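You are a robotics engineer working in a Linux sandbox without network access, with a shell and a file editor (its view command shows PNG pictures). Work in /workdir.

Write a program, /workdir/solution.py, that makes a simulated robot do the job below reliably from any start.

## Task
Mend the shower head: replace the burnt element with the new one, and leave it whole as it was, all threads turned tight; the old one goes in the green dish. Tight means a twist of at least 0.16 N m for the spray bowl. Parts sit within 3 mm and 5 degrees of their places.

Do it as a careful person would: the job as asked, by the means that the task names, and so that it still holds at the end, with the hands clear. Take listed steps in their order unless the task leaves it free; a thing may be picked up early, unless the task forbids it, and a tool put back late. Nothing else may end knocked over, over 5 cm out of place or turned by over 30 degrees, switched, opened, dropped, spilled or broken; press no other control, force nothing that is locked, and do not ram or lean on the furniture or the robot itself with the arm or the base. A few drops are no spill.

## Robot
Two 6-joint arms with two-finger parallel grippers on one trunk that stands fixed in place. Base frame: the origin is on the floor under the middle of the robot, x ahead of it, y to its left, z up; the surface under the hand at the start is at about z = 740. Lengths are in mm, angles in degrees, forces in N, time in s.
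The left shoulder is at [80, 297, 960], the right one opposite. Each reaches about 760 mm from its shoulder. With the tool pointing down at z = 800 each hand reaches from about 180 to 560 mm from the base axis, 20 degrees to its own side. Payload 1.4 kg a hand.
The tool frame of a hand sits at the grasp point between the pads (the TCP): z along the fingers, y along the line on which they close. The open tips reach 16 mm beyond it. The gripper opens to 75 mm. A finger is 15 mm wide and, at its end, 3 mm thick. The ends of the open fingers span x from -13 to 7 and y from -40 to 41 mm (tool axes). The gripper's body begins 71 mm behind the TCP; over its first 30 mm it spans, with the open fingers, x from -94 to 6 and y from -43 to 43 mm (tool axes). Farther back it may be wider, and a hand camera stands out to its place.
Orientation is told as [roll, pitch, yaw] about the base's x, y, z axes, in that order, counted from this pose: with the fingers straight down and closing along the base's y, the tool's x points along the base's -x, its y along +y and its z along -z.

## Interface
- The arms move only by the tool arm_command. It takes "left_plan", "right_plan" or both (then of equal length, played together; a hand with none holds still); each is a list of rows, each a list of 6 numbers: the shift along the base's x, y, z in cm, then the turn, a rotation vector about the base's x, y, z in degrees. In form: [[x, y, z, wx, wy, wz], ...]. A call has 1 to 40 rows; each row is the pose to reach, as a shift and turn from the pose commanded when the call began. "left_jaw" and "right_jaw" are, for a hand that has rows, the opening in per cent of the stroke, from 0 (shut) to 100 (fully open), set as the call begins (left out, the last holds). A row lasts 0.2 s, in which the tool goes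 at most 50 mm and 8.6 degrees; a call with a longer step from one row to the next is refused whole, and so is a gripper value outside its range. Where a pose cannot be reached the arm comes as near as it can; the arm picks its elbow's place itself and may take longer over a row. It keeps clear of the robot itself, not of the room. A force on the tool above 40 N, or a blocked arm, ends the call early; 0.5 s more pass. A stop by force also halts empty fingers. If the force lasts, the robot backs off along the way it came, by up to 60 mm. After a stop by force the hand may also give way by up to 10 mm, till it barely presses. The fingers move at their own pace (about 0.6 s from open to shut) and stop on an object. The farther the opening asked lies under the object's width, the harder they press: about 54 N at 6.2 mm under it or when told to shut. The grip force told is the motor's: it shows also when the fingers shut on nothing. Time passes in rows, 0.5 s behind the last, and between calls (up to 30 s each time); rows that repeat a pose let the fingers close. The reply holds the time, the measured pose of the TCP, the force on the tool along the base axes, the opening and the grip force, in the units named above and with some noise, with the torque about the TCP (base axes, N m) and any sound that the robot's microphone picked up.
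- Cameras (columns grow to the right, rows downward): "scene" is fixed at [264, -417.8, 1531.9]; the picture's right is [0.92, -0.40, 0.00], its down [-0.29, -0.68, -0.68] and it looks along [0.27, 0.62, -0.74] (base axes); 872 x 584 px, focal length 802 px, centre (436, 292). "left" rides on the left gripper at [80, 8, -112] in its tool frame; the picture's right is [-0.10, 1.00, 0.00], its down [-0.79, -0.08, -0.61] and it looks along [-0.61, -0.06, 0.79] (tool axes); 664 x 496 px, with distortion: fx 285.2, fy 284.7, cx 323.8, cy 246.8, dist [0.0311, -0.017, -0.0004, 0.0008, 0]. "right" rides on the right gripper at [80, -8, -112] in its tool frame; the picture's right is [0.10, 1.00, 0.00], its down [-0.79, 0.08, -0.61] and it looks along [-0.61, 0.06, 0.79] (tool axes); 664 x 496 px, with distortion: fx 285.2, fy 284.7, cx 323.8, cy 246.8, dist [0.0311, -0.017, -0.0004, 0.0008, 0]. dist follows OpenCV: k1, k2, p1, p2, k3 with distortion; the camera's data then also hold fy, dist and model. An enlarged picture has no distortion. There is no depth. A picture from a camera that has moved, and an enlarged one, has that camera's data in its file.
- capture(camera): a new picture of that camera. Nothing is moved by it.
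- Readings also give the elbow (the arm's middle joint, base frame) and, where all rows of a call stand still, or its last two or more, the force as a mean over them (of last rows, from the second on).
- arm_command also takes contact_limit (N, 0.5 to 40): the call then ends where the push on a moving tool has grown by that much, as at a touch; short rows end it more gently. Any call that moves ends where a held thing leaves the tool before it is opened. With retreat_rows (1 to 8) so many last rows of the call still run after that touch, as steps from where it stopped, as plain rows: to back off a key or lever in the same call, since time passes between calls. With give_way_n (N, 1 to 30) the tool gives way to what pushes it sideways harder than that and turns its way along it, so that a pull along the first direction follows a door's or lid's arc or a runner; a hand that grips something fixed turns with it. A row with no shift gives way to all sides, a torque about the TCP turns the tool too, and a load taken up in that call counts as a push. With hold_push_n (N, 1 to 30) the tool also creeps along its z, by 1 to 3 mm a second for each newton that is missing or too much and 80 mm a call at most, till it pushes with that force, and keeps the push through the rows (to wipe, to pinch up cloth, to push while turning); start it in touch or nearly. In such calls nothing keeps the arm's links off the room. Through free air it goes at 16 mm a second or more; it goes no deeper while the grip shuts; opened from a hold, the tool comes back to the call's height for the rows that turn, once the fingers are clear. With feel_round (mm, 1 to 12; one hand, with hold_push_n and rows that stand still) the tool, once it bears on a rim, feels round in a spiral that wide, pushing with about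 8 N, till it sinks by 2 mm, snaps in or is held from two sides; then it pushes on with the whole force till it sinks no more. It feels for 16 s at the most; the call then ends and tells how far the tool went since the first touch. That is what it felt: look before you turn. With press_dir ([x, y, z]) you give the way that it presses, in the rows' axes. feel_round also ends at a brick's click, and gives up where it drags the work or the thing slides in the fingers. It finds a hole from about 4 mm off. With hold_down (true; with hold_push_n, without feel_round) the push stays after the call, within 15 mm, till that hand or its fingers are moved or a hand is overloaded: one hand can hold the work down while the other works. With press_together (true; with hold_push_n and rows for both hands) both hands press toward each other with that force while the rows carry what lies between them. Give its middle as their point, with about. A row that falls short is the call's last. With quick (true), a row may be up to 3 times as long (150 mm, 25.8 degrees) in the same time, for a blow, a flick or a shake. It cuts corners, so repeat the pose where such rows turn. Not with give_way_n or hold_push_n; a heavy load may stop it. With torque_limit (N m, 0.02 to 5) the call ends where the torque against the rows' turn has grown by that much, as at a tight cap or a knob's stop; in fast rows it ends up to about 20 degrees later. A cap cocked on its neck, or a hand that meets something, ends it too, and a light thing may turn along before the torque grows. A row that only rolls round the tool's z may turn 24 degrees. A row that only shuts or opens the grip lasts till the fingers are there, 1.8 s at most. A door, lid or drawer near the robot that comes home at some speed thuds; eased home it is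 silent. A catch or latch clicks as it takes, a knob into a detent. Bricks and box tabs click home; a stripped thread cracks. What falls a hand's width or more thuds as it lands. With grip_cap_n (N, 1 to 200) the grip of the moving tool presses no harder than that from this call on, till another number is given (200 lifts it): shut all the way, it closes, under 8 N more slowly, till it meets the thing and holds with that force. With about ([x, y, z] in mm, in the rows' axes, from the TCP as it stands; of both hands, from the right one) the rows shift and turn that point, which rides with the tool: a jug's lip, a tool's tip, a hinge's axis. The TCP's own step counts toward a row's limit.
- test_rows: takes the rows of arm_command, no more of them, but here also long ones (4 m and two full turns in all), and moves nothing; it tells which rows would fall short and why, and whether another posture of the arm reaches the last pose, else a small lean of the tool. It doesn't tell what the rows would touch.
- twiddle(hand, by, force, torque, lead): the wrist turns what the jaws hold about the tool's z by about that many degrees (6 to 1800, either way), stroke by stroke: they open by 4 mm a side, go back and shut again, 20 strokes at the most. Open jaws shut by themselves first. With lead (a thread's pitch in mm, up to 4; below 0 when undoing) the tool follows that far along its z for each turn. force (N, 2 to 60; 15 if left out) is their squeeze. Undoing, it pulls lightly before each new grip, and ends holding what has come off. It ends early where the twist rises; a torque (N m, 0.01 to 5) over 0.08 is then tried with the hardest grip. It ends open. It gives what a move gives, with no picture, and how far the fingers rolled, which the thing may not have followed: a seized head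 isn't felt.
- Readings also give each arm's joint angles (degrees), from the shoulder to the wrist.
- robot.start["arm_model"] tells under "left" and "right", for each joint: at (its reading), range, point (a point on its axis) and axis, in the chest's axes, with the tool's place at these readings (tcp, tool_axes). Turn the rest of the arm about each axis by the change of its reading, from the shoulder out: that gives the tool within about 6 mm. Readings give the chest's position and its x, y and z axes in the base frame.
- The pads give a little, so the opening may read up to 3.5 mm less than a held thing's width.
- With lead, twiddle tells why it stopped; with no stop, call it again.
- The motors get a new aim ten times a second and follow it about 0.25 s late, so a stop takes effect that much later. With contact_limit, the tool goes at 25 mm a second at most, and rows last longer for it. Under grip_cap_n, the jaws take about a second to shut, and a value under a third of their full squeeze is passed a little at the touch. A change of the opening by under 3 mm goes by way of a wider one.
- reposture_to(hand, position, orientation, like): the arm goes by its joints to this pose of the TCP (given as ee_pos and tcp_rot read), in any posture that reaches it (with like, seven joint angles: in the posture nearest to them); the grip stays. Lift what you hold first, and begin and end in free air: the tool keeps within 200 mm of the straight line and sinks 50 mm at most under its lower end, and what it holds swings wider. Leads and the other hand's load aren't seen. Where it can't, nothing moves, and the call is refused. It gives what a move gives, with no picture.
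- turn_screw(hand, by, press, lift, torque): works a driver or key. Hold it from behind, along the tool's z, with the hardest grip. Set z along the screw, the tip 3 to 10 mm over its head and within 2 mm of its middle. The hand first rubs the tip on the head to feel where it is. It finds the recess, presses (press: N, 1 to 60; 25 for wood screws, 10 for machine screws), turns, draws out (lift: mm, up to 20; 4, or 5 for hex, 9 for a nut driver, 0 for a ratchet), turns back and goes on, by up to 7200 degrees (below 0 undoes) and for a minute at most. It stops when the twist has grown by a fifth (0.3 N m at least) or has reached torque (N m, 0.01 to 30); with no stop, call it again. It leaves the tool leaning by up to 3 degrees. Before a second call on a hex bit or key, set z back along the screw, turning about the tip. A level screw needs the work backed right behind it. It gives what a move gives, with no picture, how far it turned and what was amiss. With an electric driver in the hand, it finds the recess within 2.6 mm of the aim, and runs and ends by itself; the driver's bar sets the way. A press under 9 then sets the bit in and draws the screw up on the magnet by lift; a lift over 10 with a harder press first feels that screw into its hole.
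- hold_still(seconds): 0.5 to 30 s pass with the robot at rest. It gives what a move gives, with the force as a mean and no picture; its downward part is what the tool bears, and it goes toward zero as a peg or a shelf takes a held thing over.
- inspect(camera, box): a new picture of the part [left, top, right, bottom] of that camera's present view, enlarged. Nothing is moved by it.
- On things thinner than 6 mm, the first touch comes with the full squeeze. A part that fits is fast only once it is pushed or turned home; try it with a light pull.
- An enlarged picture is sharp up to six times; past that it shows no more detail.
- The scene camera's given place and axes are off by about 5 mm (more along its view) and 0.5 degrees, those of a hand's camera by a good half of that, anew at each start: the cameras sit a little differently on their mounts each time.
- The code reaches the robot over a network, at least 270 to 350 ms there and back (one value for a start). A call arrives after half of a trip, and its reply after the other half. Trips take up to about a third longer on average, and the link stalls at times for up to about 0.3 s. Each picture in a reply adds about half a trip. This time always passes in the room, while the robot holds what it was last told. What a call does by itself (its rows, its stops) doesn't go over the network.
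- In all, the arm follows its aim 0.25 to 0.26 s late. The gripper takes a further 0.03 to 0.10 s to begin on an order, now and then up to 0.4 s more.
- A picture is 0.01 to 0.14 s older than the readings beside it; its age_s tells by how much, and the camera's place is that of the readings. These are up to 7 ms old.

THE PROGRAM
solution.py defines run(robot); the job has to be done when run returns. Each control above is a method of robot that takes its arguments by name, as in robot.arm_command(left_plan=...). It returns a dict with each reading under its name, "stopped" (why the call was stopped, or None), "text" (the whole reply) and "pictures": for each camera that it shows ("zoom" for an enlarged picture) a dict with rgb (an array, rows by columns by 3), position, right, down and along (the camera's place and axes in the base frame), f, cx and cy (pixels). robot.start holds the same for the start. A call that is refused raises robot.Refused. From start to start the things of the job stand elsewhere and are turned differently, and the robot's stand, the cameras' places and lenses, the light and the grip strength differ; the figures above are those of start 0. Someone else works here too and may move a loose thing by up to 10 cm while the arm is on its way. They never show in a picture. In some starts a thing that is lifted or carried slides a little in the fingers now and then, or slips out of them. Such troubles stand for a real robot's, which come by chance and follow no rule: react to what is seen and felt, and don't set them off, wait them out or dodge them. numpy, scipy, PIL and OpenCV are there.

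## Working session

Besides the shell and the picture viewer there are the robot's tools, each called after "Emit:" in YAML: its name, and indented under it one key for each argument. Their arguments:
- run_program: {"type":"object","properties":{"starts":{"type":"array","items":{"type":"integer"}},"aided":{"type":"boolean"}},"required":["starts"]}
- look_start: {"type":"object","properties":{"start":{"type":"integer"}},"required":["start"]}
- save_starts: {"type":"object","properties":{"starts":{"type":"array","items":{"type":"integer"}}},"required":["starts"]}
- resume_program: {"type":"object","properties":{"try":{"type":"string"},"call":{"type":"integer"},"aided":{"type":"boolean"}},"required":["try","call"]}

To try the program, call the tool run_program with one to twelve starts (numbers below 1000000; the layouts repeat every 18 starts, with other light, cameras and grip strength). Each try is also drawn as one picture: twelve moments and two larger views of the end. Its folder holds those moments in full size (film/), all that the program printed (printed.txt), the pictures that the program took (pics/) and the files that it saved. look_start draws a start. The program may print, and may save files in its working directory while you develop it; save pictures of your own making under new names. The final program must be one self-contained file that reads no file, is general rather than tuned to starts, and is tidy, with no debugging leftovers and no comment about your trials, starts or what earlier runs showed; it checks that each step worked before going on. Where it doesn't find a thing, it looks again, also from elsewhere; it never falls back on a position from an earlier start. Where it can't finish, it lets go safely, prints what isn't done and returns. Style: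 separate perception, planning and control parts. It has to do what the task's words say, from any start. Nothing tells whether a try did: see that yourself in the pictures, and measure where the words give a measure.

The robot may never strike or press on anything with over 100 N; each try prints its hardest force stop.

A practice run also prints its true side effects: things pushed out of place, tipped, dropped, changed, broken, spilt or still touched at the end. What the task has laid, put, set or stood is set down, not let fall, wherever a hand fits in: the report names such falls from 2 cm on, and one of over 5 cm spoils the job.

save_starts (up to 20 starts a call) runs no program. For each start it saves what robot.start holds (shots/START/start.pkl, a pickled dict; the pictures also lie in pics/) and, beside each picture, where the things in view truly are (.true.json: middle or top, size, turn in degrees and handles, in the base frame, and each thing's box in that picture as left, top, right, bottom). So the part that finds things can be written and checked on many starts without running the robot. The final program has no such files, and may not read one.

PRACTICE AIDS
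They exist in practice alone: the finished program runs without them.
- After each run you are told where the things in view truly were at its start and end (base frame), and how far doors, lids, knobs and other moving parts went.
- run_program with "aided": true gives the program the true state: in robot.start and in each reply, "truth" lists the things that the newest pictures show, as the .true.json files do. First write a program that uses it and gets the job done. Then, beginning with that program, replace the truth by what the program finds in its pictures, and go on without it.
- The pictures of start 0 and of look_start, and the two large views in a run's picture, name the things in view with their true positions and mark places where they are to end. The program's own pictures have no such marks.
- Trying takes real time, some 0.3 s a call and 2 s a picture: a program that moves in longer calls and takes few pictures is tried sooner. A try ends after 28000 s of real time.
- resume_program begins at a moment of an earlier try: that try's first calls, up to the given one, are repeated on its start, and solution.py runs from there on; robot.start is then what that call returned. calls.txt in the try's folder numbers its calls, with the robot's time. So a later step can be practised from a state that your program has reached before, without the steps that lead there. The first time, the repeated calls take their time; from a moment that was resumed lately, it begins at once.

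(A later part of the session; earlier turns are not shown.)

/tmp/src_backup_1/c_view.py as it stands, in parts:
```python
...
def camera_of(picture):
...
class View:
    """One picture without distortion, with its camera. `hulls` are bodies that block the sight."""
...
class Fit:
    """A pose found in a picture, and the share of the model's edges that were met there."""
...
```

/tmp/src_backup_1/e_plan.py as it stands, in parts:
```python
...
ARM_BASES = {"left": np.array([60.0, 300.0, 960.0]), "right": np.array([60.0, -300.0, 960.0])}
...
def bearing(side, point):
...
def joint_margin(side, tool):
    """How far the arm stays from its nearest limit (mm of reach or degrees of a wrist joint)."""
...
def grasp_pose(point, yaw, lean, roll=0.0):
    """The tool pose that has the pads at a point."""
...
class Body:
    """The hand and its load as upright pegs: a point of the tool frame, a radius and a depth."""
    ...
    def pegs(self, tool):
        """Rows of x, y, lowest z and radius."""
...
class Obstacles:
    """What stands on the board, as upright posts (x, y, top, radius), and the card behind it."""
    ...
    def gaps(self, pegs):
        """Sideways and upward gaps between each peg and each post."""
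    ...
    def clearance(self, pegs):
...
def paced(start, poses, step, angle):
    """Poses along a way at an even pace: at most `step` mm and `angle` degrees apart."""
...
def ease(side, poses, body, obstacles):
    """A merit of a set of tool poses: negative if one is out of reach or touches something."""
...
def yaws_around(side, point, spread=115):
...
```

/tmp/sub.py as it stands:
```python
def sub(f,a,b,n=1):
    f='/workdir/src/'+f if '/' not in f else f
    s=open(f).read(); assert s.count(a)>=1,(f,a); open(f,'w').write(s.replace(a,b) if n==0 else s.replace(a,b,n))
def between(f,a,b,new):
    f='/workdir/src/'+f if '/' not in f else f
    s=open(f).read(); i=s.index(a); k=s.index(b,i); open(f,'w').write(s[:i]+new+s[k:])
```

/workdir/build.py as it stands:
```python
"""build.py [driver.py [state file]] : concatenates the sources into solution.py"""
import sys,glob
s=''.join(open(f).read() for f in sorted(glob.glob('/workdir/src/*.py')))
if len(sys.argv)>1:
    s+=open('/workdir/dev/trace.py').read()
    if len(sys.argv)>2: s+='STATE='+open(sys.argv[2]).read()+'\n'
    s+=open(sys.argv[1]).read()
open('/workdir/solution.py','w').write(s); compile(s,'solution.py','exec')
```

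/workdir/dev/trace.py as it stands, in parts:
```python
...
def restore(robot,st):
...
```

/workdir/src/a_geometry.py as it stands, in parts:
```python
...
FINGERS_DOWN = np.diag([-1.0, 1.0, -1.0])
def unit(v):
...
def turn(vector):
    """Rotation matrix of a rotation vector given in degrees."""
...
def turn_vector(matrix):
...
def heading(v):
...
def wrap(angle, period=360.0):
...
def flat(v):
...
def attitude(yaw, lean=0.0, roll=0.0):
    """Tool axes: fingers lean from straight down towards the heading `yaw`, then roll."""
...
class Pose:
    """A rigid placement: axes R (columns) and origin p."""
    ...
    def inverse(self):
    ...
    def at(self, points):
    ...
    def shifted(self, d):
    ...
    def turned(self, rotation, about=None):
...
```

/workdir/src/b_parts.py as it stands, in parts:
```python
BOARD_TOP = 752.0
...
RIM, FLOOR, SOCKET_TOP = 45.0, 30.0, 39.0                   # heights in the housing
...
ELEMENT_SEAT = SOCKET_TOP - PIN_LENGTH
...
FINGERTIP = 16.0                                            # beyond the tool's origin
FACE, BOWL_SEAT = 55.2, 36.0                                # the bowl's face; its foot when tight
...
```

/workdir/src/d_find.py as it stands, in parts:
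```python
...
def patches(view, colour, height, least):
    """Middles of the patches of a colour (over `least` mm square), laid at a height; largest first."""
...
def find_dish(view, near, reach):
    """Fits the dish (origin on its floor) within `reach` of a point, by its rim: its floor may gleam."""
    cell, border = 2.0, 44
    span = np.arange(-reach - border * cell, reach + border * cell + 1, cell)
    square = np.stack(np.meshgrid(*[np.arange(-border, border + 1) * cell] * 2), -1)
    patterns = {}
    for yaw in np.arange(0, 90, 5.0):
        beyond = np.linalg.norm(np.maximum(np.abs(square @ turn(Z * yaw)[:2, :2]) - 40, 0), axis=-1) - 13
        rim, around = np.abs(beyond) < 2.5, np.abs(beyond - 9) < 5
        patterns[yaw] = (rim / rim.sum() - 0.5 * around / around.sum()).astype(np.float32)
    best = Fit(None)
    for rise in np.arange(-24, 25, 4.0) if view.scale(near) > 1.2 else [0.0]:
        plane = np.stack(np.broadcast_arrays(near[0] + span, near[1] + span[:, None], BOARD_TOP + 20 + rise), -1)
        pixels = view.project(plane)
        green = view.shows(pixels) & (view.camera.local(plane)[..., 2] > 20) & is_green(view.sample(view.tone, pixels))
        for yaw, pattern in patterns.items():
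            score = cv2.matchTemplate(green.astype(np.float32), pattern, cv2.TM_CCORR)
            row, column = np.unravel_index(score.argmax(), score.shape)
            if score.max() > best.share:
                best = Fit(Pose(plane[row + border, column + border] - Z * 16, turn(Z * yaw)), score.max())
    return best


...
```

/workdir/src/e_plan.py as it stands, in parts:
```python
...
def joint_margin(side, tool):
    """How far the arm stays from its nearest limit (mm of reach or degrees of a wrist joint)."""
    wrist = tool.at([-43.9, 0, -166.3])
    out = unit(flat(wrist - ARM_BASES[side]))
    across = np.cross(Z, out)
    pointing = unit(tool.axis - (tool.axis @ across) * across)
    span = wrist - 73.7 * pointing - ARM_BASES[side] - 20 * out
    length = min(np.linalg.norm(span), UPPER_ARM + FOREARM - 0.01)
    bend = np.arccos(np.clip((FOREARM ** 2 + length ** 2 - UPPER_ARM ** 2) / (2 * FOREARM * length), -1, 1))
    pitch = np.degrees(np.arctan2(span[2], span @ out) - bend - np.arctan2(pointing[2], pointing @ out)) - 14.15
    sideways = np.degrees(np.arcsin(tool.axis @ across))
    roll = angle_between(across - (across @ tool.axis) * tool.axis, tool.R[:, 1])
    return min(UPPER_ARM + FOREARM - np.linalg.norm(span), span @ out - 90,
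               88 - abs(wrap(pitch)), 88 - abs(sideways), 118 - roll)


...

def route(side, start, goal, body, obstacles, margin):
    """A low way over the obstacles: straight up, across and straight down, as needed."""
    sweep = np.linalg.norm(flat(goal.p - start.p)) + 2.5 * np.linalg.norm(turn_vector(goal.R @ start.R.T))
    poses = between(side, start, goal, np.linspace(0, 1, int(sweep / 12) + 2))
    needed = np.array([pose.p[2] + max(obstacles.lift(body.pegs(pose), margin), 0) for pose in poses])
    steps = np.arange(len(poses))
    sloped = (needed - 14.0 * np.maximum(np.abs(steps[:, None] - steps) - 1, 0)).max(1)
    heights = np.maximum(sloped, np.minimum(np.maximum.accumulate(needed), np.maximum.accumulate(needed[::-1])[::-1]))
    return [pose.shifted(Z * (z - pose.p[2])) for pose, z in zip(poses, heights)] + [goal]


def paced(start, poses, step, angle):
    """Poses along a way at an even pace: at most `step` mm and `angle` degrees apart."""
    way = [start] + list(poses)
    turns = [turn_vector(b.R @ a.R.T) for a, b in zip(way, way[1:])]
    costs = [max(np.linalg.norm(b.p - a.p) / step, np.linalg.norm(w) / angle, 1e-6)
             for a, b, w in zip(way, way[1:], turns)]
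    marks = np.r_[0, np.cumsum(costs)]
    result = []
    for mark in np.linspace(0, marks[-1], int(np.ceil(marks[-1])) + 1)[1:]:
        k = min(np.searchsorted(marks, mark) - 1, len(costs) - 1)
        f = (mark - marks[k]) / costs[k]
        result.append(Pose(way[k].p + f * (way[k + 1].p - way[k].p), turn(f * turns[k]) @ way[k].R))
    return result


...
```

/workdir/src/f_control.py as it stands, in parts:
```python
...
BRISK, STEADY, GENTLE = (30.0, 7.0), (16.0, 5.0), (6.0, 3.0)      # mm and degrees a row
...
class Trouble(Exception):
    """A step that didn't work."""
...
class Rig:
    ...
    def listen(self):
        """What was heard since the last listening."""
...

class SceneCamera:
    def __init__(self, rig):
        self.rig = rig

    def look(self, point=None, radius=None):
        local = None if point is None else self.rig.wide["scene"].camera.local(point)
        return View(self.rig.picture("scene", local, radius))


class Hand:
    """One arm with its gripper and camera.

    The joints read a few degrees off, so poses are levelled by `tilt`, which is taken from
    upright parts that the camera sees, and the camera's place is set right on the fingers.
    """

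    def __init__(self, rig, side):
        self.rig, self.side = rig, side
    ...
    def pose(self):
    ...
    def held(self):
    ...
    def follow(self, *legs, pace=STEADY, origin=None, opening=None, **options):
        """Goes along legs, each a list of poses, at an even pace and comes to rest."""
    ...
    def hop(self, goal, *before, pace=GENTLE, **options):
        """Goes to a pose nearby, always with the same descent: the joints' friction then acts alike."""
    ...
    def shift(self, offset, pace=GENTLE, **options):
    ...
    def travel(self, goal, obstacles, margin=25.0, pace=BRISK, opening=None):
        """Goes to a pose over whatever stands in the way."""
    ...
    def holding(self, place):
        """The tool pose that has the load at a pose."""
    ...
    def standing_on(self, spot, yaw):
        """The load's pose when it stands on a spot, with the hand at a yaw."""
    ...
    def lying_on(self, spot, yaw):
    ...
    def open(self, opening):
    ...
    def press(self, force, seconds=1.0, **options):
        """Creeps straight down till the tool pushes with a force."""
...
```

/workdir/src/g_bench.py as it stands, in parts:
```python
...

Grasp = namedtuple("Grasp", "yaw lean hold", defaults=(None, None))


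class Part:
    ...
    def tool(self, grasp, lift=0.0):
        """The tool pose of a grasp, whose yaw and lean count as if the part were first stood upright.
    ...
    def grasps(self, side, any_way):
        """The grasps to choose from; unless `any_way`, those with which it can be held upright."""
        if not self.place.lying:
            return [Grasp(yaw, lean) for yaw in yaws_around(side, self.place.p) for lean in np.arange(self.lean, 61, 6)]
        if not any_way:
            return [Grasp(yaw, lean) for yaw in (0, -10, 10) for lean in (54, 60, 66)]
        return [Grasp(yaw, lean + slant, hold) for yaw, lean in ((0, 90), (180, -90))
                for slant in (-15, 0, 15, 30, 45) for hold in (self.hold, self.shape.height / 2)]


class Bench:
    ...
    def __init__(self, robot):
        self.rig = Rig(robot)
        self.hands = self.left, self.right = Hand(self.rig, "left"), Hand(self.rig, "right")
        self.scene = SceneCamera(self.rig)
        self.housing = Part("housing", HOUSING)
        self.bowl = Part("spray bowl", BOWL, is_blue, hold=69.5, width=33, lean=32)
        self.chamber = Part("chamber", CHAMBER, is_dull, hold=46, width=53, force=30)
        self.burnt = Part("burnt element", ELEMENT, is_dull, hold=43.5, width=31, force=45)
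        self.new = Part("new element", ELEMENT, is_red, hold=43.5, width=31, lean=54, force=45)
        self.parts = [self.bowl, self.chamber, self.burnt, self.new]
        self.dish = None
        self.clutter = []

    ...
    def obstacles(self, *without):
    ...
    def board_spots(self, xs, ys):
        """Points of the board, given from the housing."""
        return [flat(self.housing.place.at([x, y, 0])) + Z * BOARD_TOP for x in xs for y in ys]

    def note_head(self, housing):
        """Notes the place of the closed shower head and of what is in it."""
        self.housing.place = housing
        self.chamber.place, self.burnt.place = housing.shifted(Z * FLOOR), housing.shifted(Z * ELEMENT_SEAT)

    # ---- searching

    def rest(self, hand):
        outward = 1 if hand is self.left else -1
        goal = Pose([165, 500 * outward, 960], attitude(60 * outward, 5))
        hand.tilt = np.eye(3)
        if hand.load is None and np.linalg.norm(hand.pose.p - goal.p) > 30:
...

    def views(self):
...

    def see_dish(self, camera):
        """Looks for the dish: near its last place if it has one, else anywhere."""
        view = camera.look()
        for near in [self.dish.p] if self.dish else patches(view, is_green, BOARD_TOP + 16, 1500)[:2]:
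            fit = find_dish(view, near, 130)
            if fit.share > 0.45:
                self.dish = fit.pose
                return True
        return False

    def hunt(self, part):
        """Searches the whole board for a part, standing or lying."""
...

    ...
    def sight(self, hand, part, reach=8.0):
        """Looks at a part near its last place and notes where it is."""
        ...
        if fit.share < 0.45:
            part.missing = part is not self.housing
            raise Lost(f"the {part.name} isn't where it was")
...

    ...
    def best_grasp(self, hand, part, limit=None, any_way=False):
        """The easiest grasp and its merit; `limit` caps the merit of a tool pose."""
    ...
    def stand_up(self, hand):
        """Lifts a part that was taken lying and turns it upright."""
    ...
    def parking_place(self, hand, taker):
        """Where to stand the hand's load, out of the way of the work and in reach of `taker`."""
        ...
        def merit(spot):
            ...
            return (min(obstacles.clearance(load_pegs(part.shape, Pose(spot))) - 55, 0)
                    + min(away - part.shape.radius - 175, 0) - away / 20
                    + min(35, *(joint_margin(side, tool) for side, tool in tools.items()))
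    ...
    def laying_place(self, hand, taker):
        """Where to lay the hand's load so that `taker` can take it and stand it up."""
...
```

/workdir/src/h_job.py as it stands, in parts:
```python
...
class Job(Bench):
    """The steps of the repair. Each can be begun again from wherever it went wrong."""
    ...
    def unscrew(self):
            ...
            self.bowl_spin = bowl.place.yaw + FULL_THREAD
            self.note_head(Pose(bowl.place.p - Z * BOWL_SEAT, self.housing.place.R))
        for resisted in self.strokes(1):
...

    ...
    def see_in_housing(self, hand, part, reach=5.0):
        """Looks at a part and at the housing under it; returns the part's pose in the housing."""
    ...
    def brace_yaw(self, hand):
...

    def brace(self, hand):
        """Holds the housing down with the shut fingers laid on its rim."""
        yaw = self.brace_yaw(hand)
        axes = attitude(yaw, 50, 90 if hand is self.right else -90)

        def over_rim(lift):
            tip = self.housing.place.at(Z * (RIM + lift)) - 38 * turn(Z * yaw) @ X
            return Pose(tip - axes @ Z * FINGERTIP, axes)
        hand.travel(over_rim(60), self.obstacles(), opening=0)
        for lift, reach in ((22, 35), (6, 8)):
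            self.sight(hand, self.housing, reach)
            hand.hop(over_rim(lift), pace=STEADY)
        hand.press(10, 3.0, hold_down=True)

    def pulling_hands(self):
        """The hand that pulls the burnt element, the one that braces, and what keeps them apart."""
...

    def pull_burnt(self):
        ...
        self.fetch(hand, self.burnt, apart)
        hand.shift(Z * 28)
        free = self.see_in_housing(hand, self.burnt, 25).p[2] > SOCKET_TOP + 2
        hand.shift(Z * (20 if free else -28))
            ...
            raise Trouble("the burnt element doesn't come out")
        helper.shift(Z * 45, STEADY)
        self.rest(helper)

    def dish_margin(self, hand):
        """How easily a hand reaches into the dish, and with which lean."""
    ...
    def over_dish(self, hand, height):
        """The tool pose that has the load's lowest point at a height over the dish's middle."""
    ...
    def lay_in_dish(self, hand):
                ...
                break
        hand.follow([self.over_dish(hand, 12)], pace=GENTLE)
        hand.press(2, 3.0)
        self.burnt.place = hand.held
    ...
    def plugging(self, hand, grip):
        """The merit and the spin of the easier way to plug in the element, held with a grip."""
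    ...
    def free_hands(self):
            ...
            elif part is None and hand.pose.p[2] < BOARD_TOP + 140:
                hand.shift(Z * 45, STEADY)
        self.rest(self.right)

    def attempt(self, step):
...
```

```bash
cd /workdir; cat > dev/off.py <<'E'
import glob,json,pickle,time
for f in sorted(glob.glob('/workdir/src/*.py')): exec(open(f).read())
exec(open('/workdir/dev/trace.py').read())
class R0:
    Refused=Exception
    start=pickle.load(open('/workdir/shots/0/start.pkl','rb'))
def load(f): return restore(R0(),eval(open(f).read()))
def settool(h,t):
    h.tilt=np.eye(3); h.rig.readings[h.side+'_ee_pos']=t.p; h.rig.readings[h.side+'_tcp_rot']=Rotation.from_matrix(t.R@FINGERS_DOWN).as_euler('xyz',True)
def grab(j,h,p,any_way=False,limit=None):
    g,m=j.best_grasp(h,p,limit,any_way); settool(h,p.tool(g)); h.load=p; h.grip=h.pose.inverse()@p.place; h.rig.readings[h.side+'_width']=p.width
    return round(m,1),round(h.yaw-bearing(h.side,h.pose.p)),g
E
cat > /tmp/t.py <<'E'
exec(open('/workdir/dev/off.py').read())
j=load('runs/031_start23/state_discard_burnt.txt'); p=j.new
print(p.place.p,p.place.axis*57.3,j.housing.place.p,j.clutter)
body,ob=Body(p.opening),j.obstacles(p)
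for g in p.grasps('left',True):
    t=p.tool(g); pegs=body.pegs(t); gaps=np.maximum(*ob.gaps(pegs)); i,k=np.unravel_index(gaps.argmin(),gaps.shape)
    print(g,t.axis*57.3,round(joint_margin('left',t)),round(joint_margin('left',t.shifted(Z*50))),round(ob.clearance(pegs)),body.balls[i],ob.posts[k])
E
python /tmp/t.py
```

```text
[469.3 140.9 767.7] [-25.7  51.2   0.6] [475.3 237.4 760.7] [array([595.7,  97. , 760. ]), array([467.,  98., 760.])]
Grasp(yaw=0, lean=75, hold=43.5) [  6.4 -12.8 -55.5] -6 -6 -28 [-10.  -27.5 -10.   16. ] [475.3 237.4 797.   53. ]
Grasp(yaw=0, lean=75, hold=np.float64(24.5)) [  6.4 -12.8 -55.5] -9 -9 -19 [-10.  -27.5 -10.   16. ] [475.3 237.4 797.   53. ]
Grasp(yaw=0, lean=90, hold=43.5) [ -0.3   0.5 -57.3] -11 -11 -25 [-10.  -27.5 -10.   16. ] [475.3 237.4 797.   53. ]
Grasp(yaw=0, lean=90, hold=np.float64(24.5)) [ -0.3   0.5 -57.3] -13 -13 -15 [-10.  -27.5 -10.   16. ] [475.3 237.4 797.   53. ]
Grasp(yaw=0, lean=105, hold=43.5) [ -6.9  13.8 -55.2] -17 -17 -23 [-10.  -27.5 -10.   16. ] [475.3 237.4 797.   53. ]
Grasp(yaw=0, lean=105, hold=np.float64(24.5)) [ -6.9  13.8 -55.2] -19 -19 -11 [-10.  -27.5 -10.   16. ] [475.3 237.4 797.   53. ]
Grasp(yaw=0, lean=120, hold=43.5) [-13.1  26.1 -49.3] -25 -25 -22 [-10.  -27.5 -10.   16. ] [475.3 237.4 797.   53. ]
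Grasp(yaw=0, lean=120, hold=np.float64(24.5)) [-13.1  26.1 -49.3] -26 -26 -6 [-10.  -27.5 -10.   16. ] [475.3 237.4 797.   53. ]
Grasp(yaw=0, lean=135, hold=43.5) [-18.3  36.6 -40.1] -33 -33 -18 [-10.  -27.5 -10.   16. ] [475.3 237.4 797.   53. ]
Grasp(yaw=0, lean=135, hold=np.float64(24.5)) [-18.3  36.6 -40.1] -34 -34 -3 [-10.  -27.5 -10.   16. ] [506.1 186.9 785.   14. ]
Grasp(yaw=180, lean=-105, hold=43.5) [ -6.9  13.8 -55.2] 20 12 -14 [ 0.  25.5 11.   7. ] [475.3 237.4 797.   53. ]
Grasp(yaw=180, lean=-105, hold=np.float64(24.5)) [ -6.9  13.8 -55.2] 15 7 0 [-10.   27.5 -10.   16. ] [506.1 186.9 785.   14. ]
Grasp(yaw=180, lean=-90, hold=43.5) [ -0.3   0.5 -57.3] 39 31 -14 [-10.   27.5 -10.   16. ] [475.3 237.4 797.   53. ]
Grasp(yaw=180, lean=-90, hold=np.float64(24.5)) [ -0.3   0.5 -57.3] 37 28 -2 [-10.   27.5 -10.   16. ] [506.1 186.9 785.   14. ]
Grasp(yaw=180, lean=-75, hold=43.5) [  6.4 -12.8 -55.5] 57 47 -19 [-10.   27.5 -10.   16. ] [475.3 237.4 797.   53. ]
Grasp(yaw=180, lean=-75, hold=np.float64(24.5)) [  6.4 -12.8 -55.5] 55 46 -4 [-10.   27.5 -10.   16. ] [506.1 186.9 785.   14. ]
Grasp(yaw=180, lean=-60, hold=43.5) [ 12.6 -25.2 -49.9] 65 63 -22 [-10.   27.5 -10.   16. ] [475.3 237.4 797.   53. ]
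Grasp(yaw=180, lean=-60, hold=np.float64(24.5)) [ 12.6 -25.2 -49.9] 66 63 -6 [-10.   27.5 -10.   16. ] [475.3 237.4 797.   53. ]
Grasp(yaw=180, lean=-45, hold=43.5) [ 18.  -35.9 -40.9] 52 52 -23 [-10.   27.5 -10.   16. ] [475.3 237.4 797.   53. ]
Grasp(yaw=180, lean=-45, hold=np.float64(24.5)) [ 18.  -35.9 -40.9] 53 53 -11 [-10.   27.5 -10.   16. ] [475.3 237.4 797.   53. ]
```

```bash
cd /workdir; cat > /tmp/e.py <<'E'
exec(open('/tmp/sub.py').read())
sub('d_find.py','''                best = Fit(Pose(plane[row + border, column + border] - Z * 16, turn(Z * yaw)), score.max())''',
'''                best = Fit(Pose([*plane[row + border, column + border, :2], BOARD_TOP + 4], turn(Z * yaw)), score.max())''')
sub('e_plan.py','''               88 - abs(wrap(pitch)), 88''','''               84 - abs(wrap(pitch)), 88''')
between('e_plan.py','def route','def paced','''def relieved(side, tool):
    """The tool pose, leaning outward as far as the arm needs it."""
    inward = np.cross(Z, unit(flat(tool.p - ARM_BASES[side])))
    if joint_margin(side, tool) > 10:
        return tool
    lean = max(range(0, 41, 4), key=lambda a: min(joint_margin(side, tool.turned(turn(-inward * a))), 10) - a / 8)
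    return tool.turned(turn(-inward * lean))


def raised(poses, body, obstacles, margin):
    """Poses of a way, lifted into one hump over the obstacles."""
    needed = np.array([pose.p[2] + max(obstacles.lift(body.pegs(pose), margin), 0) for pose in poses])
    steps = np.arange(len(poses))
    sloped = (needed - 14.0 * np.maximum(np.abs(steps[:, None] - steps) - 1, 0)).max(1)
    heights = np.maximum(sloped, np.minimum(np.maximum.accumulate(needed), np.maximum.accumulate(needed[::-1])[::-1]))
    return [pose.shifted(Z * (z - pose.p[2])) for pose, z in zip(poses, heights)]


def route(side, start, goal, body, obstacles, margin):
    """A low way over the obstacles: straight up, across and straight down, as needed."""
    sweep = np.linalg.norm(flat(goal.p - start.p)) + 2.5 * np.linalg.norm(turn_vector(goal.R @ start.R.T))
    poses = raised(between(side, start, goal, np.linspace(0, 1, int(sweep / 12) + 2)), body, obstacles, margin)
    return raised([relieved(side, pose) for pose in poses], body, obstacles, margin) + [goal]


''')
sub('e_plan.py','''    inward = np.cross(Z, unit(flat(tool.p - ARM_BASES[side])))
    if joint_margin(side, tool) > 10:
        return tool
    lean = max(range(0, 41, 4), key=lambda a: min(joint_margin(side, tool.turned(turn(-inward * a))), 10) - a / 8)
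    return tool.turned(turn(-inward * lean))''','''    if joint_margin(side, tool) > 10:
        return tool
    across = np.cross(unit(flat(tool.p - ARM_BASES[side])), Z)
    lean = max(range(0, 41, 4), key=lambda a: min(joint_margin(side, tool.turned(turn(across * a))), 10) - a / 8)
    return tool.turned(turn(across * lean))''')
between('f_control.py','class SceneCamera','class Hand','''class SceneCamera:
    """The fixed camera; `offset` makes it agree with the left hand."""

    def __init__(self, rig):
        self.rig = rig
        self.offset = np.zeros(3)

    def look(self, point=None, radius=None):
        local = None if point is None else self.rig.wide["scene"].camera.local(point - self.offset)
        picture = self.rig.picture("scene", local, radius)
        return View(picture, camera=camera_of(picture).shifted(self.offset))


''')
sub('g_bench.py','''    # ---- searching
''','''    def adopt(self, housing):
        """Notes where the left hand finds the head, and moves along what was seen from afar."""
        offset = flat(housing.p - self.housing.place.p)
        self.scene.offset += offset
        self.dish, self.new.place = self.dish.shifted(offset), self.new.place.shifted(offset)
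        self.clutter = [point + offset for point in self.clutter]
        self.note_head(housing)

    # ---- searching
''')
between('g_bench.py','''    def see_dish''','''    def hunt''','''    def see_dish(self, camera):
        """Looks for the dish: near its last place if it has one, then anywhere."""
        view = camera.look()
        for near in ([self.dish.p] if self.dish else []) + patches(view, is_green, BOARD_TOP + 16, 1500)[:2]:
            fit = find_dish(view, near, 130)
            if fit.share > 0.45:
                self.dish = fit.pose
                return True
        return False

''')
sub('h_job.py','''            self.note_head(Pose(bowl.place.p - Z * BOWL_SEAT, self.housing.place.R))''','''            self.adopt(Pose(bowl.place.p - Z * BOWL_SEAT, self.housing.place.R))''')
between('h_job.py','''    def brace(self''','''    def pulling_hands''','''    def brace(self, hand):
        """Holds the housing down with the shut fingers laid on its rim."""
        yaw, housing = self.brace_yaw(hand), copy.copy(self.housing)
        axes = attitude(yaw, 50, 90 if hand is self.right else -90)

        def over_rim(lift):
            tip = housing.place.at(Z * (RIM + lift)) - 38 * turn(Z * yaw) @ X
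            return Pose(tip - axes @ Z * FINGERTIP, axes)
        hand.travel(over_rim(60), self.obstacles(), opening=0)
        for lift, reach in ((22, 35), (6, 8)):
            self.sight(hand, housing, reach)
            hand.hop(over_rim(lift), pace=STEADY)
        hand.press(10, 3.0, hold_down=True)

''')
sub('g_bench.py','part.missing = part is not self.housing','part.missing = True')
between('h_job.py','''        hand.shift(Z * 28)
        free =''','''        helper.shift(Z * 45''','''        under = Pose(hand.held.p - Z * ELEMENT_SEAT, self.housing.place.R)
        self.rig.listen()
        hand.shift(Z * 28)
        if "pop" not in self.rig.listen():
            self.housing.place = under
            if self.see_in_housing(hand, self.burnt, 20).p[2] < SOCKET_TOP + 2:
                hand.shift(-Z * 28)
                raise Trouble("the burnt element doesn't come out")
        hand.shift(Z * 20)
''')
sub('h_job.py','hand.follow([self.over_dish(hand, 12)], pace=GENTLE)\n        hand.press(2, 3.0)','hand.follow([self.over_dish(hand, 20)], pace=GENTLE)\n        hand.press(2, 3.6)')
sub('h_job.py','''                hand.shift(Z * 45, STEADY)
        self.rest(self.right)''','''                hand.shift(Z * 45, STEADY)
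        for hand in self.hands[::-1]:
            self.rest(hand)''')
E
python /tmp/e.py; grep -n "press\b\|hold_push" runs/031_start18/printed.txt | cut -c1-260; sed -n '/^\[163\]/,/#####/p' runs/031_start23/printed.txt | cut -c1-300
```

```text
180:[93] t=266.9 arm_ left 15 [0. 0. 0. 0. 0. 0.] {'hold_push_n': 2.0, 'press_dir': [0, 0, -1]} -> p=[632.1, 393.6, 829.8] r=[-1.1, -28.8, 9.5] F=[-2.2, -0.7, 0.4] Tz=0.07 w=33.1 g=32.6 
216:[114] t=311.4 arm_ left 15 [0. 0. 0. 0. 0. 0.] {'hold_push_n': 2.0, 'press_dir': [0, 0, -1]} -> p=[475.0, 389.2, 803.9] r=[-3.0, -28.3, 13.9] F=[-2.7, -1.1, 3.1] Tz=0.04 w=53.2 g=26.4 
236:[125] t=338.7 arm_ right 15 [0. 0. 0. 0. 0. 0.] {'hold_push_n': 10.0, 'press_dir': [0, 0, -1], 'hold_down': True} -> p=[489.6, 170.5, 819.1] r=[60.8, -5.5, -31.3] F=[-5.5, -5.0, 9.3] Tz=-0.11 w=0.0 g=38.0 
321:[163] t=409.9 arm_ left 15 [0. 0. 0. 0. 0. 0.] {'hold_push_n': 2.0, 'press_dir': [0, 0, -1]} -> p=[495.6, -52.9, 807.8] r=[-3.2, -29.9, -37.3] F=[-0.4, 0.7, 3.4] Tz=-0.05 w=30.6 g=42.8 
383:[193] t=464.6 arm_ left 10 [0. 0. 0. 0. 0. 0.] {'hold_push_n': 4.0, 'press_dir': [0, 0, -1]} -> p=[523.3, 189.4, 828.8] r=[-5.3, -52.1, 49.9] F=[-2.9, 0.4, 4.9] Tz=0.02 w=30.9 g=42.1 ['heard: snap']
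458:[227] t=519.4 arm_ left 10 [0. 0. 0. 0. 0. 0.] {'hold_push_n': 3.0, 'press_dir': [0, 0, -1]} -> p=[523.1, 190.6, 833.8] r=[-2.7, -29.0, -12.0] F=[-1.8, 0.8, 9.2] Tz=0.02 w=53.0 g=26.1 
555:[264] t=591.6 arm_ left 10 [0. 0. 0. 0. 0. 0.] {'hold_push_n': 3.0, 'press_dir': [0, 0, -1]} -> p=[521.2, 190.4, 869.2] r=[-2.8, -38.2, -8.3] F=[-5.0, 1.3, -2.2] Tz=-0.04 w=33.1 g=33.0 
[163] t=420.5 arm_ left 2 [0. 0. 0. 0. 0. 0.] {'left_jaw': 73.33333333333333} -> p=[472.5, -9.9, 815.1] r=[1.9, -32.3, -37.6] F=[-0.6, -0.1, 2.3] Tz=0.0 w=55.1 g=0.1 
[164] t=422.3 arm_ left 5 [ 0.  0. 50.  0.  0.  0.]  -> p=[473.5, -11.7, 860.1] r=[2.0, -32.6, -37.7] F=[0.0, -0.5, -2.1] Tz=0.0 w=55.1 g=0.1 
[165] inspect {'camera': 'left', 'box': [171, 3, 472, 229]}
      resting ELEMENT at [474.4 -11.9 756. ] p=[437.2 -14.3 756.1] tilt=[ 55.2 -15.   -3.1] share=0.36 n=80
[166] t=429.4 arm_ left 25 [-308.5  511.8   99.5   -8.2   30.    95. ] {'left_jaw': 100.0} -> p=[164.5, 504.5, 962.2] r=[0.6, -5.1, 60.1] F=[0.8, 3.1, 0.3] Tz=-0.03 w=75.1 g=0.0 
[167] capture {'camera': 'scene'}
[168] inspect {'camera': 'scene', 'box': [370, 387, 576, 525]}
      resting ELEMENT at [452.1  17.4 752. ] p=[478.7  16.  766.1] tilt=[-56.6   9.1  -1. ] share=0.64 n=142
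      TRUE [('burnt element', [451.0, 7.0, 772.0], -99.0, 90)]
    hunt ('burnt element', array([454.1,  18.8, 768. ]), array([-56.6,   9.1,  -1. ]), None)
[169] t=438.9 hold left   {'seconds': 0.5} -> p=[163.8, 503.5, 961.8] r=[0.6, -5.1, 60.1] F=[1.1, 0.9, 0.0] Tz=-0.02 w=75.1 g=0.1 
=== checkpoint discard_burnt at call 169
##### insert_new t=438.9 undone=900
```

```bash
cd /workdir; cat > /tmp/e.py <<'E'
exec(open('/tmp/sub.py').read())
between('g_bench.py','''    def laying_place''','''    def put_down''','''    def laying_place(self, hand, taker):
        """Where to lay the hand's load so that `taker` can take it and stand it up."""
        part, obstacles = hand.load, self.obstacles()
        body, trial = Body(part.width + 16), copy.copy(part)

        def merit(place):
            trial.place = place
            taking = ease(taker.side, [trial.tool(Grasp(0, 60), lift) for lift in (0, 50)], body, obstacles)
            laying = ease(hand.side, [hand.holding(place).shifted(Z * lift) for lift in (0, 40)], body, obstacles)
            return min(taking, laying) - np.linalg.norm(place.p - hand.held.p) / 120
        spots = [spot for spot in self.board_spots(range(-70, 141, 30), range(-300, 301, 30))
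                 if obstacles.clearance(np.array([[*spot, part.shape.height / 2]])) > 20]
        return max((hand.lying_on(spot, yaw) for spot in spots for yaw in yaws_around(hand.side, spot)[::3]), key=merit)

''')
between('g_bench.py','''    def stand_up''','''    def fetch''','''    def stand_up(self, hand):
        """Lifts a part that was taken lying and turns it upright."""
        if hand.held.lying:
            obstacles = self.obstacles()
            goal = hand.holding(hand.standing_on(hand.held.p + Z * 25, bearing(hand.side, hand.held.p)))
            hand.travel(goal.shifted(Z * max(obstacles.lift(hand.body.pegs(goal), 25), 0)), obstacles, 20, STEADY)

''')
E
python /tmp/e.py; cat > dev/plantest.py <<'E'
import glob,json,pickle,time,sys
for f in sorted(glob.glob('/workdir/src/*.py')): exec(open(f).read())
np.set_printoptions(precision=0,suppress=True,linewidth=200)
class R: Refused=Exception
def settool(h,t):
    h.rig.readings[h.side+'_ee_pos']=t.p; h.rig.readings[h.side+'_tcp_rot']=Rotation.from_matrix(t.R@FINGERS_DOWN).as_euler('xyz',True)
def way(j,h,goal,margin=25):
    r=route(h.side,h.pose,goal,h.body,j.obstacles(),margin); ps=paced(h.pose,r,8,3); settool(h,goal)
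    return 'way',round(min(joint_margin(h.side,p) for p in ps)),round(max(p.p[2] for p in ps))
def grab(j,h,p,any_way=False,limit=None):
    g,m=j.best_grasp(h,p,limit,any_way); l=(int(g.lean),g.hold); w=way(j,h,p.tool(g,45)); settool(h,p.tool(g)); h.load=p; h.grip=h.pose.inverse()@p.place; h.rig.readings[h.side+'_width']=p.width
    return round(float(m),1),round(h.yaw-bearing(h.side,h.pose.p)),l,w
def rest(h):
    o=1 if h.side=='left' else -1; settool(h,Pose([165, 500 * o, 960], attitude(60 * o, 5)))
for k in map(int,sys.argv[1:]):
    r=R(); r.start=pickle.load(open(f'shots/{k}/start.pkl','rb')); j=Job(r); L=j.left; rest(L); rest(j.right)
    T={o['name']:o for o in json.load(open(f'shots/{k}/pics/000_scene.true.json'))['things']}
    c=T['spray bowl']['centre']; j.note_head(Pose([c[0],c[1],752])); j.bowl.place=Pose([c[0],c[1],788])
    j.clutter=[np.array([c[0]+x,c[1]-155,760]) for x in (-10,120)]
    j.dish=Pose([*T['green dish']['centre'][:2],756],turn(Z*T['green dish']['yaw']))
    n=T['new element']
    if n['tilt']:
        Rr=turn(Z*(n['yaw']-90 if k==5 else n['yaw']+90))@turn(Y*90)@turn(Z*45); j.new.place=Pose(np.array(n['centre'])-Rr@Z*24.5,Rr)
    else: j.new.place=Pose([*n['centre'][:2],752],turn(Z*(n['yaw']+90)))
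    out=[k,c[:2]]
    t=time.time()
    for p in (j.bowl,j.chamber):
        g=grab(j,L,p); p.place=j.parking_place(L,L); w=way(j,L,L.holding(p.place).shifted(Z*16),14); L.load=None; out+=['\n  ',p.name[:3],g,p.place.p[:2]-c[:2],w]
    h,hp,ap=j.pulling_hands(); rest(h); out+=['\n   pull',h.side,grab(j,h,j.burnt,limit=ap),np.round(j.dish_margin(h)),way(j,h,j.over_dish(h,38),16)]; h.load=None; rest(h); rest(hp)
    y=j.brace_yaw(hp); axes=attitude(y,50,90 if hp is j.right else -90); tip=j.housing.place.at(Z*45)-38*turn(Z*y)@X; b=Pose(tip-axes@Z*16,axes)
    out+=['brace',round(joint_margin(hp.side,b)),round(Obstacles(j.obstacles(j.burnt).posts[1:]).clearance(Body(0).pegs(b)))]
    j.burnt.place=None; rest(L)
    g=grab(j,L,j.new); L.load=None; out+=['\n   new',g]
    if g[0]<0:
        rest(L)
        out+=['\n   any',[grab(j,h,j.new,True) for h in (j.right,L)]]; j.right.load=None
        pl=j.laying_place(L,L); w=way(j,L,L.holding(pl).shifted(Z*16),14); j.new.place=pl; L.load=None; out+=['\n   laid',j.new.middle,round(heading(j.new.place.axis)),round(L.yaw-bearing('left',L.pose.p)),w,grab(j,L,j.new)]
        goal=L.holding(L.standing_on(L.held.p + Z * 25, bearing('left', L.held.p))); out+=['up',way(j,L,goal.shifted(Z * max(j.obstacles().lift(L.body.pegs(goal), 25), 0)),20)]; L.load=None
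    out+=['\n   plug',round(j.plugging(L,L.grip)[0],1),grab(j,L,j.new,limit=lambda tool:j.plugging(L,tool.inverse()@j.new.place)[0])]; L.load=None
    j.new.place=j.burnt.place=None
    out+=['\n   re',grab(j,L,j.chamber)]; L.load=None; j.chamber.place=None; out+=[grab(j,L,j.bowl)]
    print(*out,round(time.time()-t,1))
E
python dev/plantest.py 5 12 14
```

```text
5 [475.0, 240.0] 
   spr (11.3, 0, (32, None), ('way', 18, 960)) [120. 200.] ('way', 49, 928) 
   cha (10.5, 0, (30, None), ('way', 52, 880)) [-40. 200.] ('way', 58, 899) 
   pull left (10.3, -15, (30, None), ('way', 18, 960)) [ 30 -30] ('way', 56, 863) brace 42 8 
   new (-29.0, 134, (66, None), ('way', -5, 960)) 
   any [(-32.0, 68, (135, np.float64(24.5)), ('way', -25, 960)), (7.2, -44, (-75, np.float64(24.5)), ('way', 18, 960))] 
   laid [405. 150. 768.] -123 80 ('way', 37, 837) (9.5, -97, (66, None), ('way', 19, 828)) up ('way', 27, 869) 
   plug 10.1 (9.5, -97, (66, None), ('way', 32, 869)) 
   re (11.3, 0, (30, None), ('way', 27, 851)) (11.3, 0, (32, None), ('way', 50, 873)) 6.4
12 [475.0, 190.0] 
   spr (11.3, 0, (32, None), ('way', 18, 960)) [120. 200.] ('way', 49, 928) 
   cha (10.5, 0, (30, None), ('way', 54, 880)) [-40. 200.] ('way', 57, 899) 
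   pull left (10.3, -10, (30, None), ('way', 18, 960)) [ 30 -30] ('way', 49, 863) brace 42 12 
   new (-32.1, 151, (60, None), ('way', -26, 960)) 
   any [(-2.3, 75, (135, 43.5), ('way', 7, 960)), (9.6, -27, (-75, np.float64(24.5)), ('way', 18, 960))] 
   laid [405. 100. 768.] -130 80 ('way', 34, 837) (9.9, -97, (66, None), ('way', 15, 828)) up ('way', 24, 869) 
   plug 9.9 (9.9, -97, (66, None), ('way', 29, 869)) 
   re (11.3, 0, (30, None), ('way', 25, 851)) (11.3, 0, (32, None), ('way', 52, 873)) 5.3
14 [525.0, 40.0] 
   spr (11.3, 0, (32, None), ('way', 18, 960)) [ 80. 220.] ('way', 41, 928) 
   cha (10.5, 0, (30, None), ('way', 48, 880)) [-40. 280.] ('way', 45, 899) 
   pull right (10.3, 10, (36, None), ('way', 18, 960)) [ 30 -30] ('way', 52, 864) brace 44 18 
   new (11.3, 0, (54, None), ('way', 18, 960)) 
   plug 10.2 (10.4, -5, (54, None), ('way', 61, 845)) 
   re (11.3, 0, (30, None), ('way', 61, 865)) (11.3, 0, (32, None), ('way', 51, 873)) 2.8
```

```bash
cd /workdir; cat > /tmp/e.py <<'E'
exec(open('/tmp/sub.py').read())
sub('g_bench.py','return [Grasp(yaw, lean) for yaw in (0, -10, 10) for lean in (54, 60, 66)]','return [Grasp(yaw, LOW_LEAN) for yaw in (0, -10, 10, -20, 20)]')
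sub('g_bench.py','trial.tool(Grasp(0, 60), lift)','trial.tool(Grasp(0, LOW_LEAN), lift)')
sub('g_bench.py','width=31, lean=54, force=45','width=31, lean=LOW_LEAN, force=45')
sub('g_bench.py','''defaults=(None, None))
''','''defaults=(None, None))
LOW_LEAN = 54.0                        # from which the hand's camera sees under what is held
''')
E
python /tmp/e.py; python dev/plantest.py 5 12; cat > /tmp/t.py <<'E'
exec(open('/workdir/dev/off.py').read())
j=load('runs/031_start23/state_discard_burnt.txt'); p=j.new
for xy in ((475,240),(475,190),(525,140),(525,40),(525,240)):
    j.housing.place=Pose([*xy,752]); j.bowl.place=Pose([xy[0]+120,xy[1]+200,752]); j.chamber.place=Pose([xy[0]-40,xy[1]+200,752]); j.clutter=[]
    ob,body=j.obstacles(p),Body(55); b=bearing('left',j.housing.place.p)
    print(xy,round(b),np.array([ease('left',[grasp_pose(j.housing.place.at(Z*(h+43.5)),b+o,54) for h in (31,65)],body,ob) for o in range(-110,111,10)]))
E
python /tmp/t.py
```

```text
5 [475.0, 240.0] 
   spr (11.3, 0, (32, None), ('way', 18, 960)) [120. 200.] ('way', 49, 928) 
   cha (10.5, 0, (30, None), ('way', 52, 880)) [-40. 200.] ('way', 58, 899) 
   pull left (10.3, -15, (30, None), ('way', 18, 960)) [ 30 -30] ('way', 56, 863) brace 42 8 
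   new (-25.3, 134, (54, None), ('way', -3, 960)) 
   any [(-32.0, 68, (135, np.float64(24.5)), ('way', -25, 960)), (7.2, -44, (-75, np.float64(24.5)), ('way', 18, 960))] 
   laid [405. 150. 768.] -138 65 ('way', 41, 837) (9.6, -112, (54, None), ('way', 15, 829)) up ('way', 26, 870) 
   plug 10.4 (9.6, -112, (54, None), ('way', 28, 870)) 
   re (11.3, 0, (30, None), ('way', 25, 851)) (11.3, 0, (32, None), ('way', 50, 873)) 6.9
12 [475.0, 190.0] 
   spr (11.3, 0, (32, None), ('way', 18, 960)) [120. 200.] ('way', 49, 928) 
   cha (10.5, 0, (30, None), ('way', 54, 880)) [-40. 200.] ('way', 57, 899) 
   pull left (10.3, -10, (30, None), ('way', 18, 960)) [ 30 -30] ('way', 49, 863) brace 42 12 
   new (-28.6, 152, (54, None), ('way', -23, 960)) 
   any [(-2.3, 75, (135, 43.5), ('way', 7, 960)), (9.6, -27, (-75, np.float64(24.5)), ('way', 18, 960))] 
   laid [405. 100. 768.] -130 80 ('way', 34, 837) (9.8, -97, (54, None), ('way', 10, 829)) up ('way', 18, 870) 
   plug 10.4 (9.8, -97, (54, None), ('way', 23, 870)) 
   re (11.3, 0, (30, None), ('way', 19, 851)) (11.3, 0, (32, None), ('way', 52, 873)) 5.9
(475, 240) -8 [-33.9 -18.1  -3.1   4.8  -4.1   7.3  10.   10.4  10.4  10.4  10.4  10.4  10.4  10.4  10.4  10.4  10.    9.6   9.4   7.6  -3.1 -18.1 -33.9]
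(475, 190) -15 [-41.  -20.7  -3.8   7.4  -2.9  -4.1   9.1  10.4  10.4  10.4  10.4  10.4  10.4  10.4  10.4  10.4  10.    9.6   9.4   7.7  -3.8 -20.7 -41. ]
(525, 140) -19 [-63.4 -38.2 -27.    6.2   7.   -4.1   7.5  10.4  10.4  10.4  10.4  10.4  10.4  10.4  10.4  10.4  10.1   9.7   9.3   6.2 -27.  -38.2 -63.4]
(525, 40) -29 [-102.5  -76.7  -46.3  -13.3    8.5    7.5   -4.1    7.6   10.4   10.4   10.4   10.4   10.4   10.4   10.4   10.4   10.2    9.7    8.5  -13.3  -46.3  -76.7 -102.5]
(525, 240) -7 [-43.8 -37.1 -12.9   3.7  -4.1   7.8  10.1  10.4  10.4  10.4  10.4  10.4  10.4  10.4  10.4  10.4  10.1   9.7   9.4   7.1 -12.9 -37.1 -43.8]
```

```bash
cd /workdir; sed -i 's/min(away - part.shape.radius - 175, 0)/min(away - part.shape.radius - 192, 0)/' src/g_bench.py; python dev/plantest.py 5 2 3 14 | grep -v "pull\|plug"; python build.py dev/full.py
```

```text
5 [475.0, 240.0] 
   spr (11.3, 0, (32, None), ('way', 18, 960)) [120. 220.] ('way', 49, 928) 
   cha (10.5, 0, (30, None), ('way', 51, 880)) [-20. 220.] ('way', 57, 899) 
   new (-25.3, 134, (54, None), ('way', -3, 960)) 
   any [(-32.0, 68, (135, np.float64(24.5)), ('way', -25, 960)), (7.2, -44, (-75, np.float64(24.5)), ('way', 18, 960))] 
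   laid [405. 150. 768.] -138 65 ('way', 41, 837) (9.6, -112, (54, None), ('way', 15, 829)) up ('way', 26, 870) 
   re (11.3, 0, (30, None), ('way', 24, 851)) (11.3, 0, (32, None), ('way', 49, 873)) 6.7
2 [525.0, 240.0] 
   spr (11.3, 0, (32, None), ('way', 18, 960)) [ 80. 240.] ('way', 43, 928) 
   cha (10.5, 0, (30, None), ('way', 39, 880)) [-40. 280.] ('way', 53, 899) 
   new (10.2, 5, (54, None), ('way', 19, 960)) 
   re (11.3, 0, (30, None), ('way', 44, 850)) (11.3, 0, (38, None), ('way', 59, 873)) 4.3
3 [525.0, 90.0] 
   spr (11.3, 0, (32, None), ('way', 18, 960)) [120. 220.] ('way', 32, 928) 
   cha (10.5, 0, (30, None), ('way', 28, 880)) [-20. 220.] ('way', 48, 899) 
   new (11.3, 0, (54, None), ('way', 18, 960)) 
   re (11.3, 0, (30, None), ('way', 56, 850)) (11.3, 0, (38, None), ('way', 51, 873)) 4.4
14 [525.0, 40.0] 
   spr (11.3, 0, (32, None), ('way', 18, 960)) [ 80. 240.] ('way', 41, 928) 
   cha (10.5, 0, (30, None), ('way', 48, 880)) [-40. 280.] ('way', 45, 899) 
   new (11.3, 0, (54, None), ('way', 18, 960)) 
   re (11.3, 0, (30, None), ('way', 61, 865)) (11.3, 0, (32, None), ('way', 51, 873)) 4.0
```

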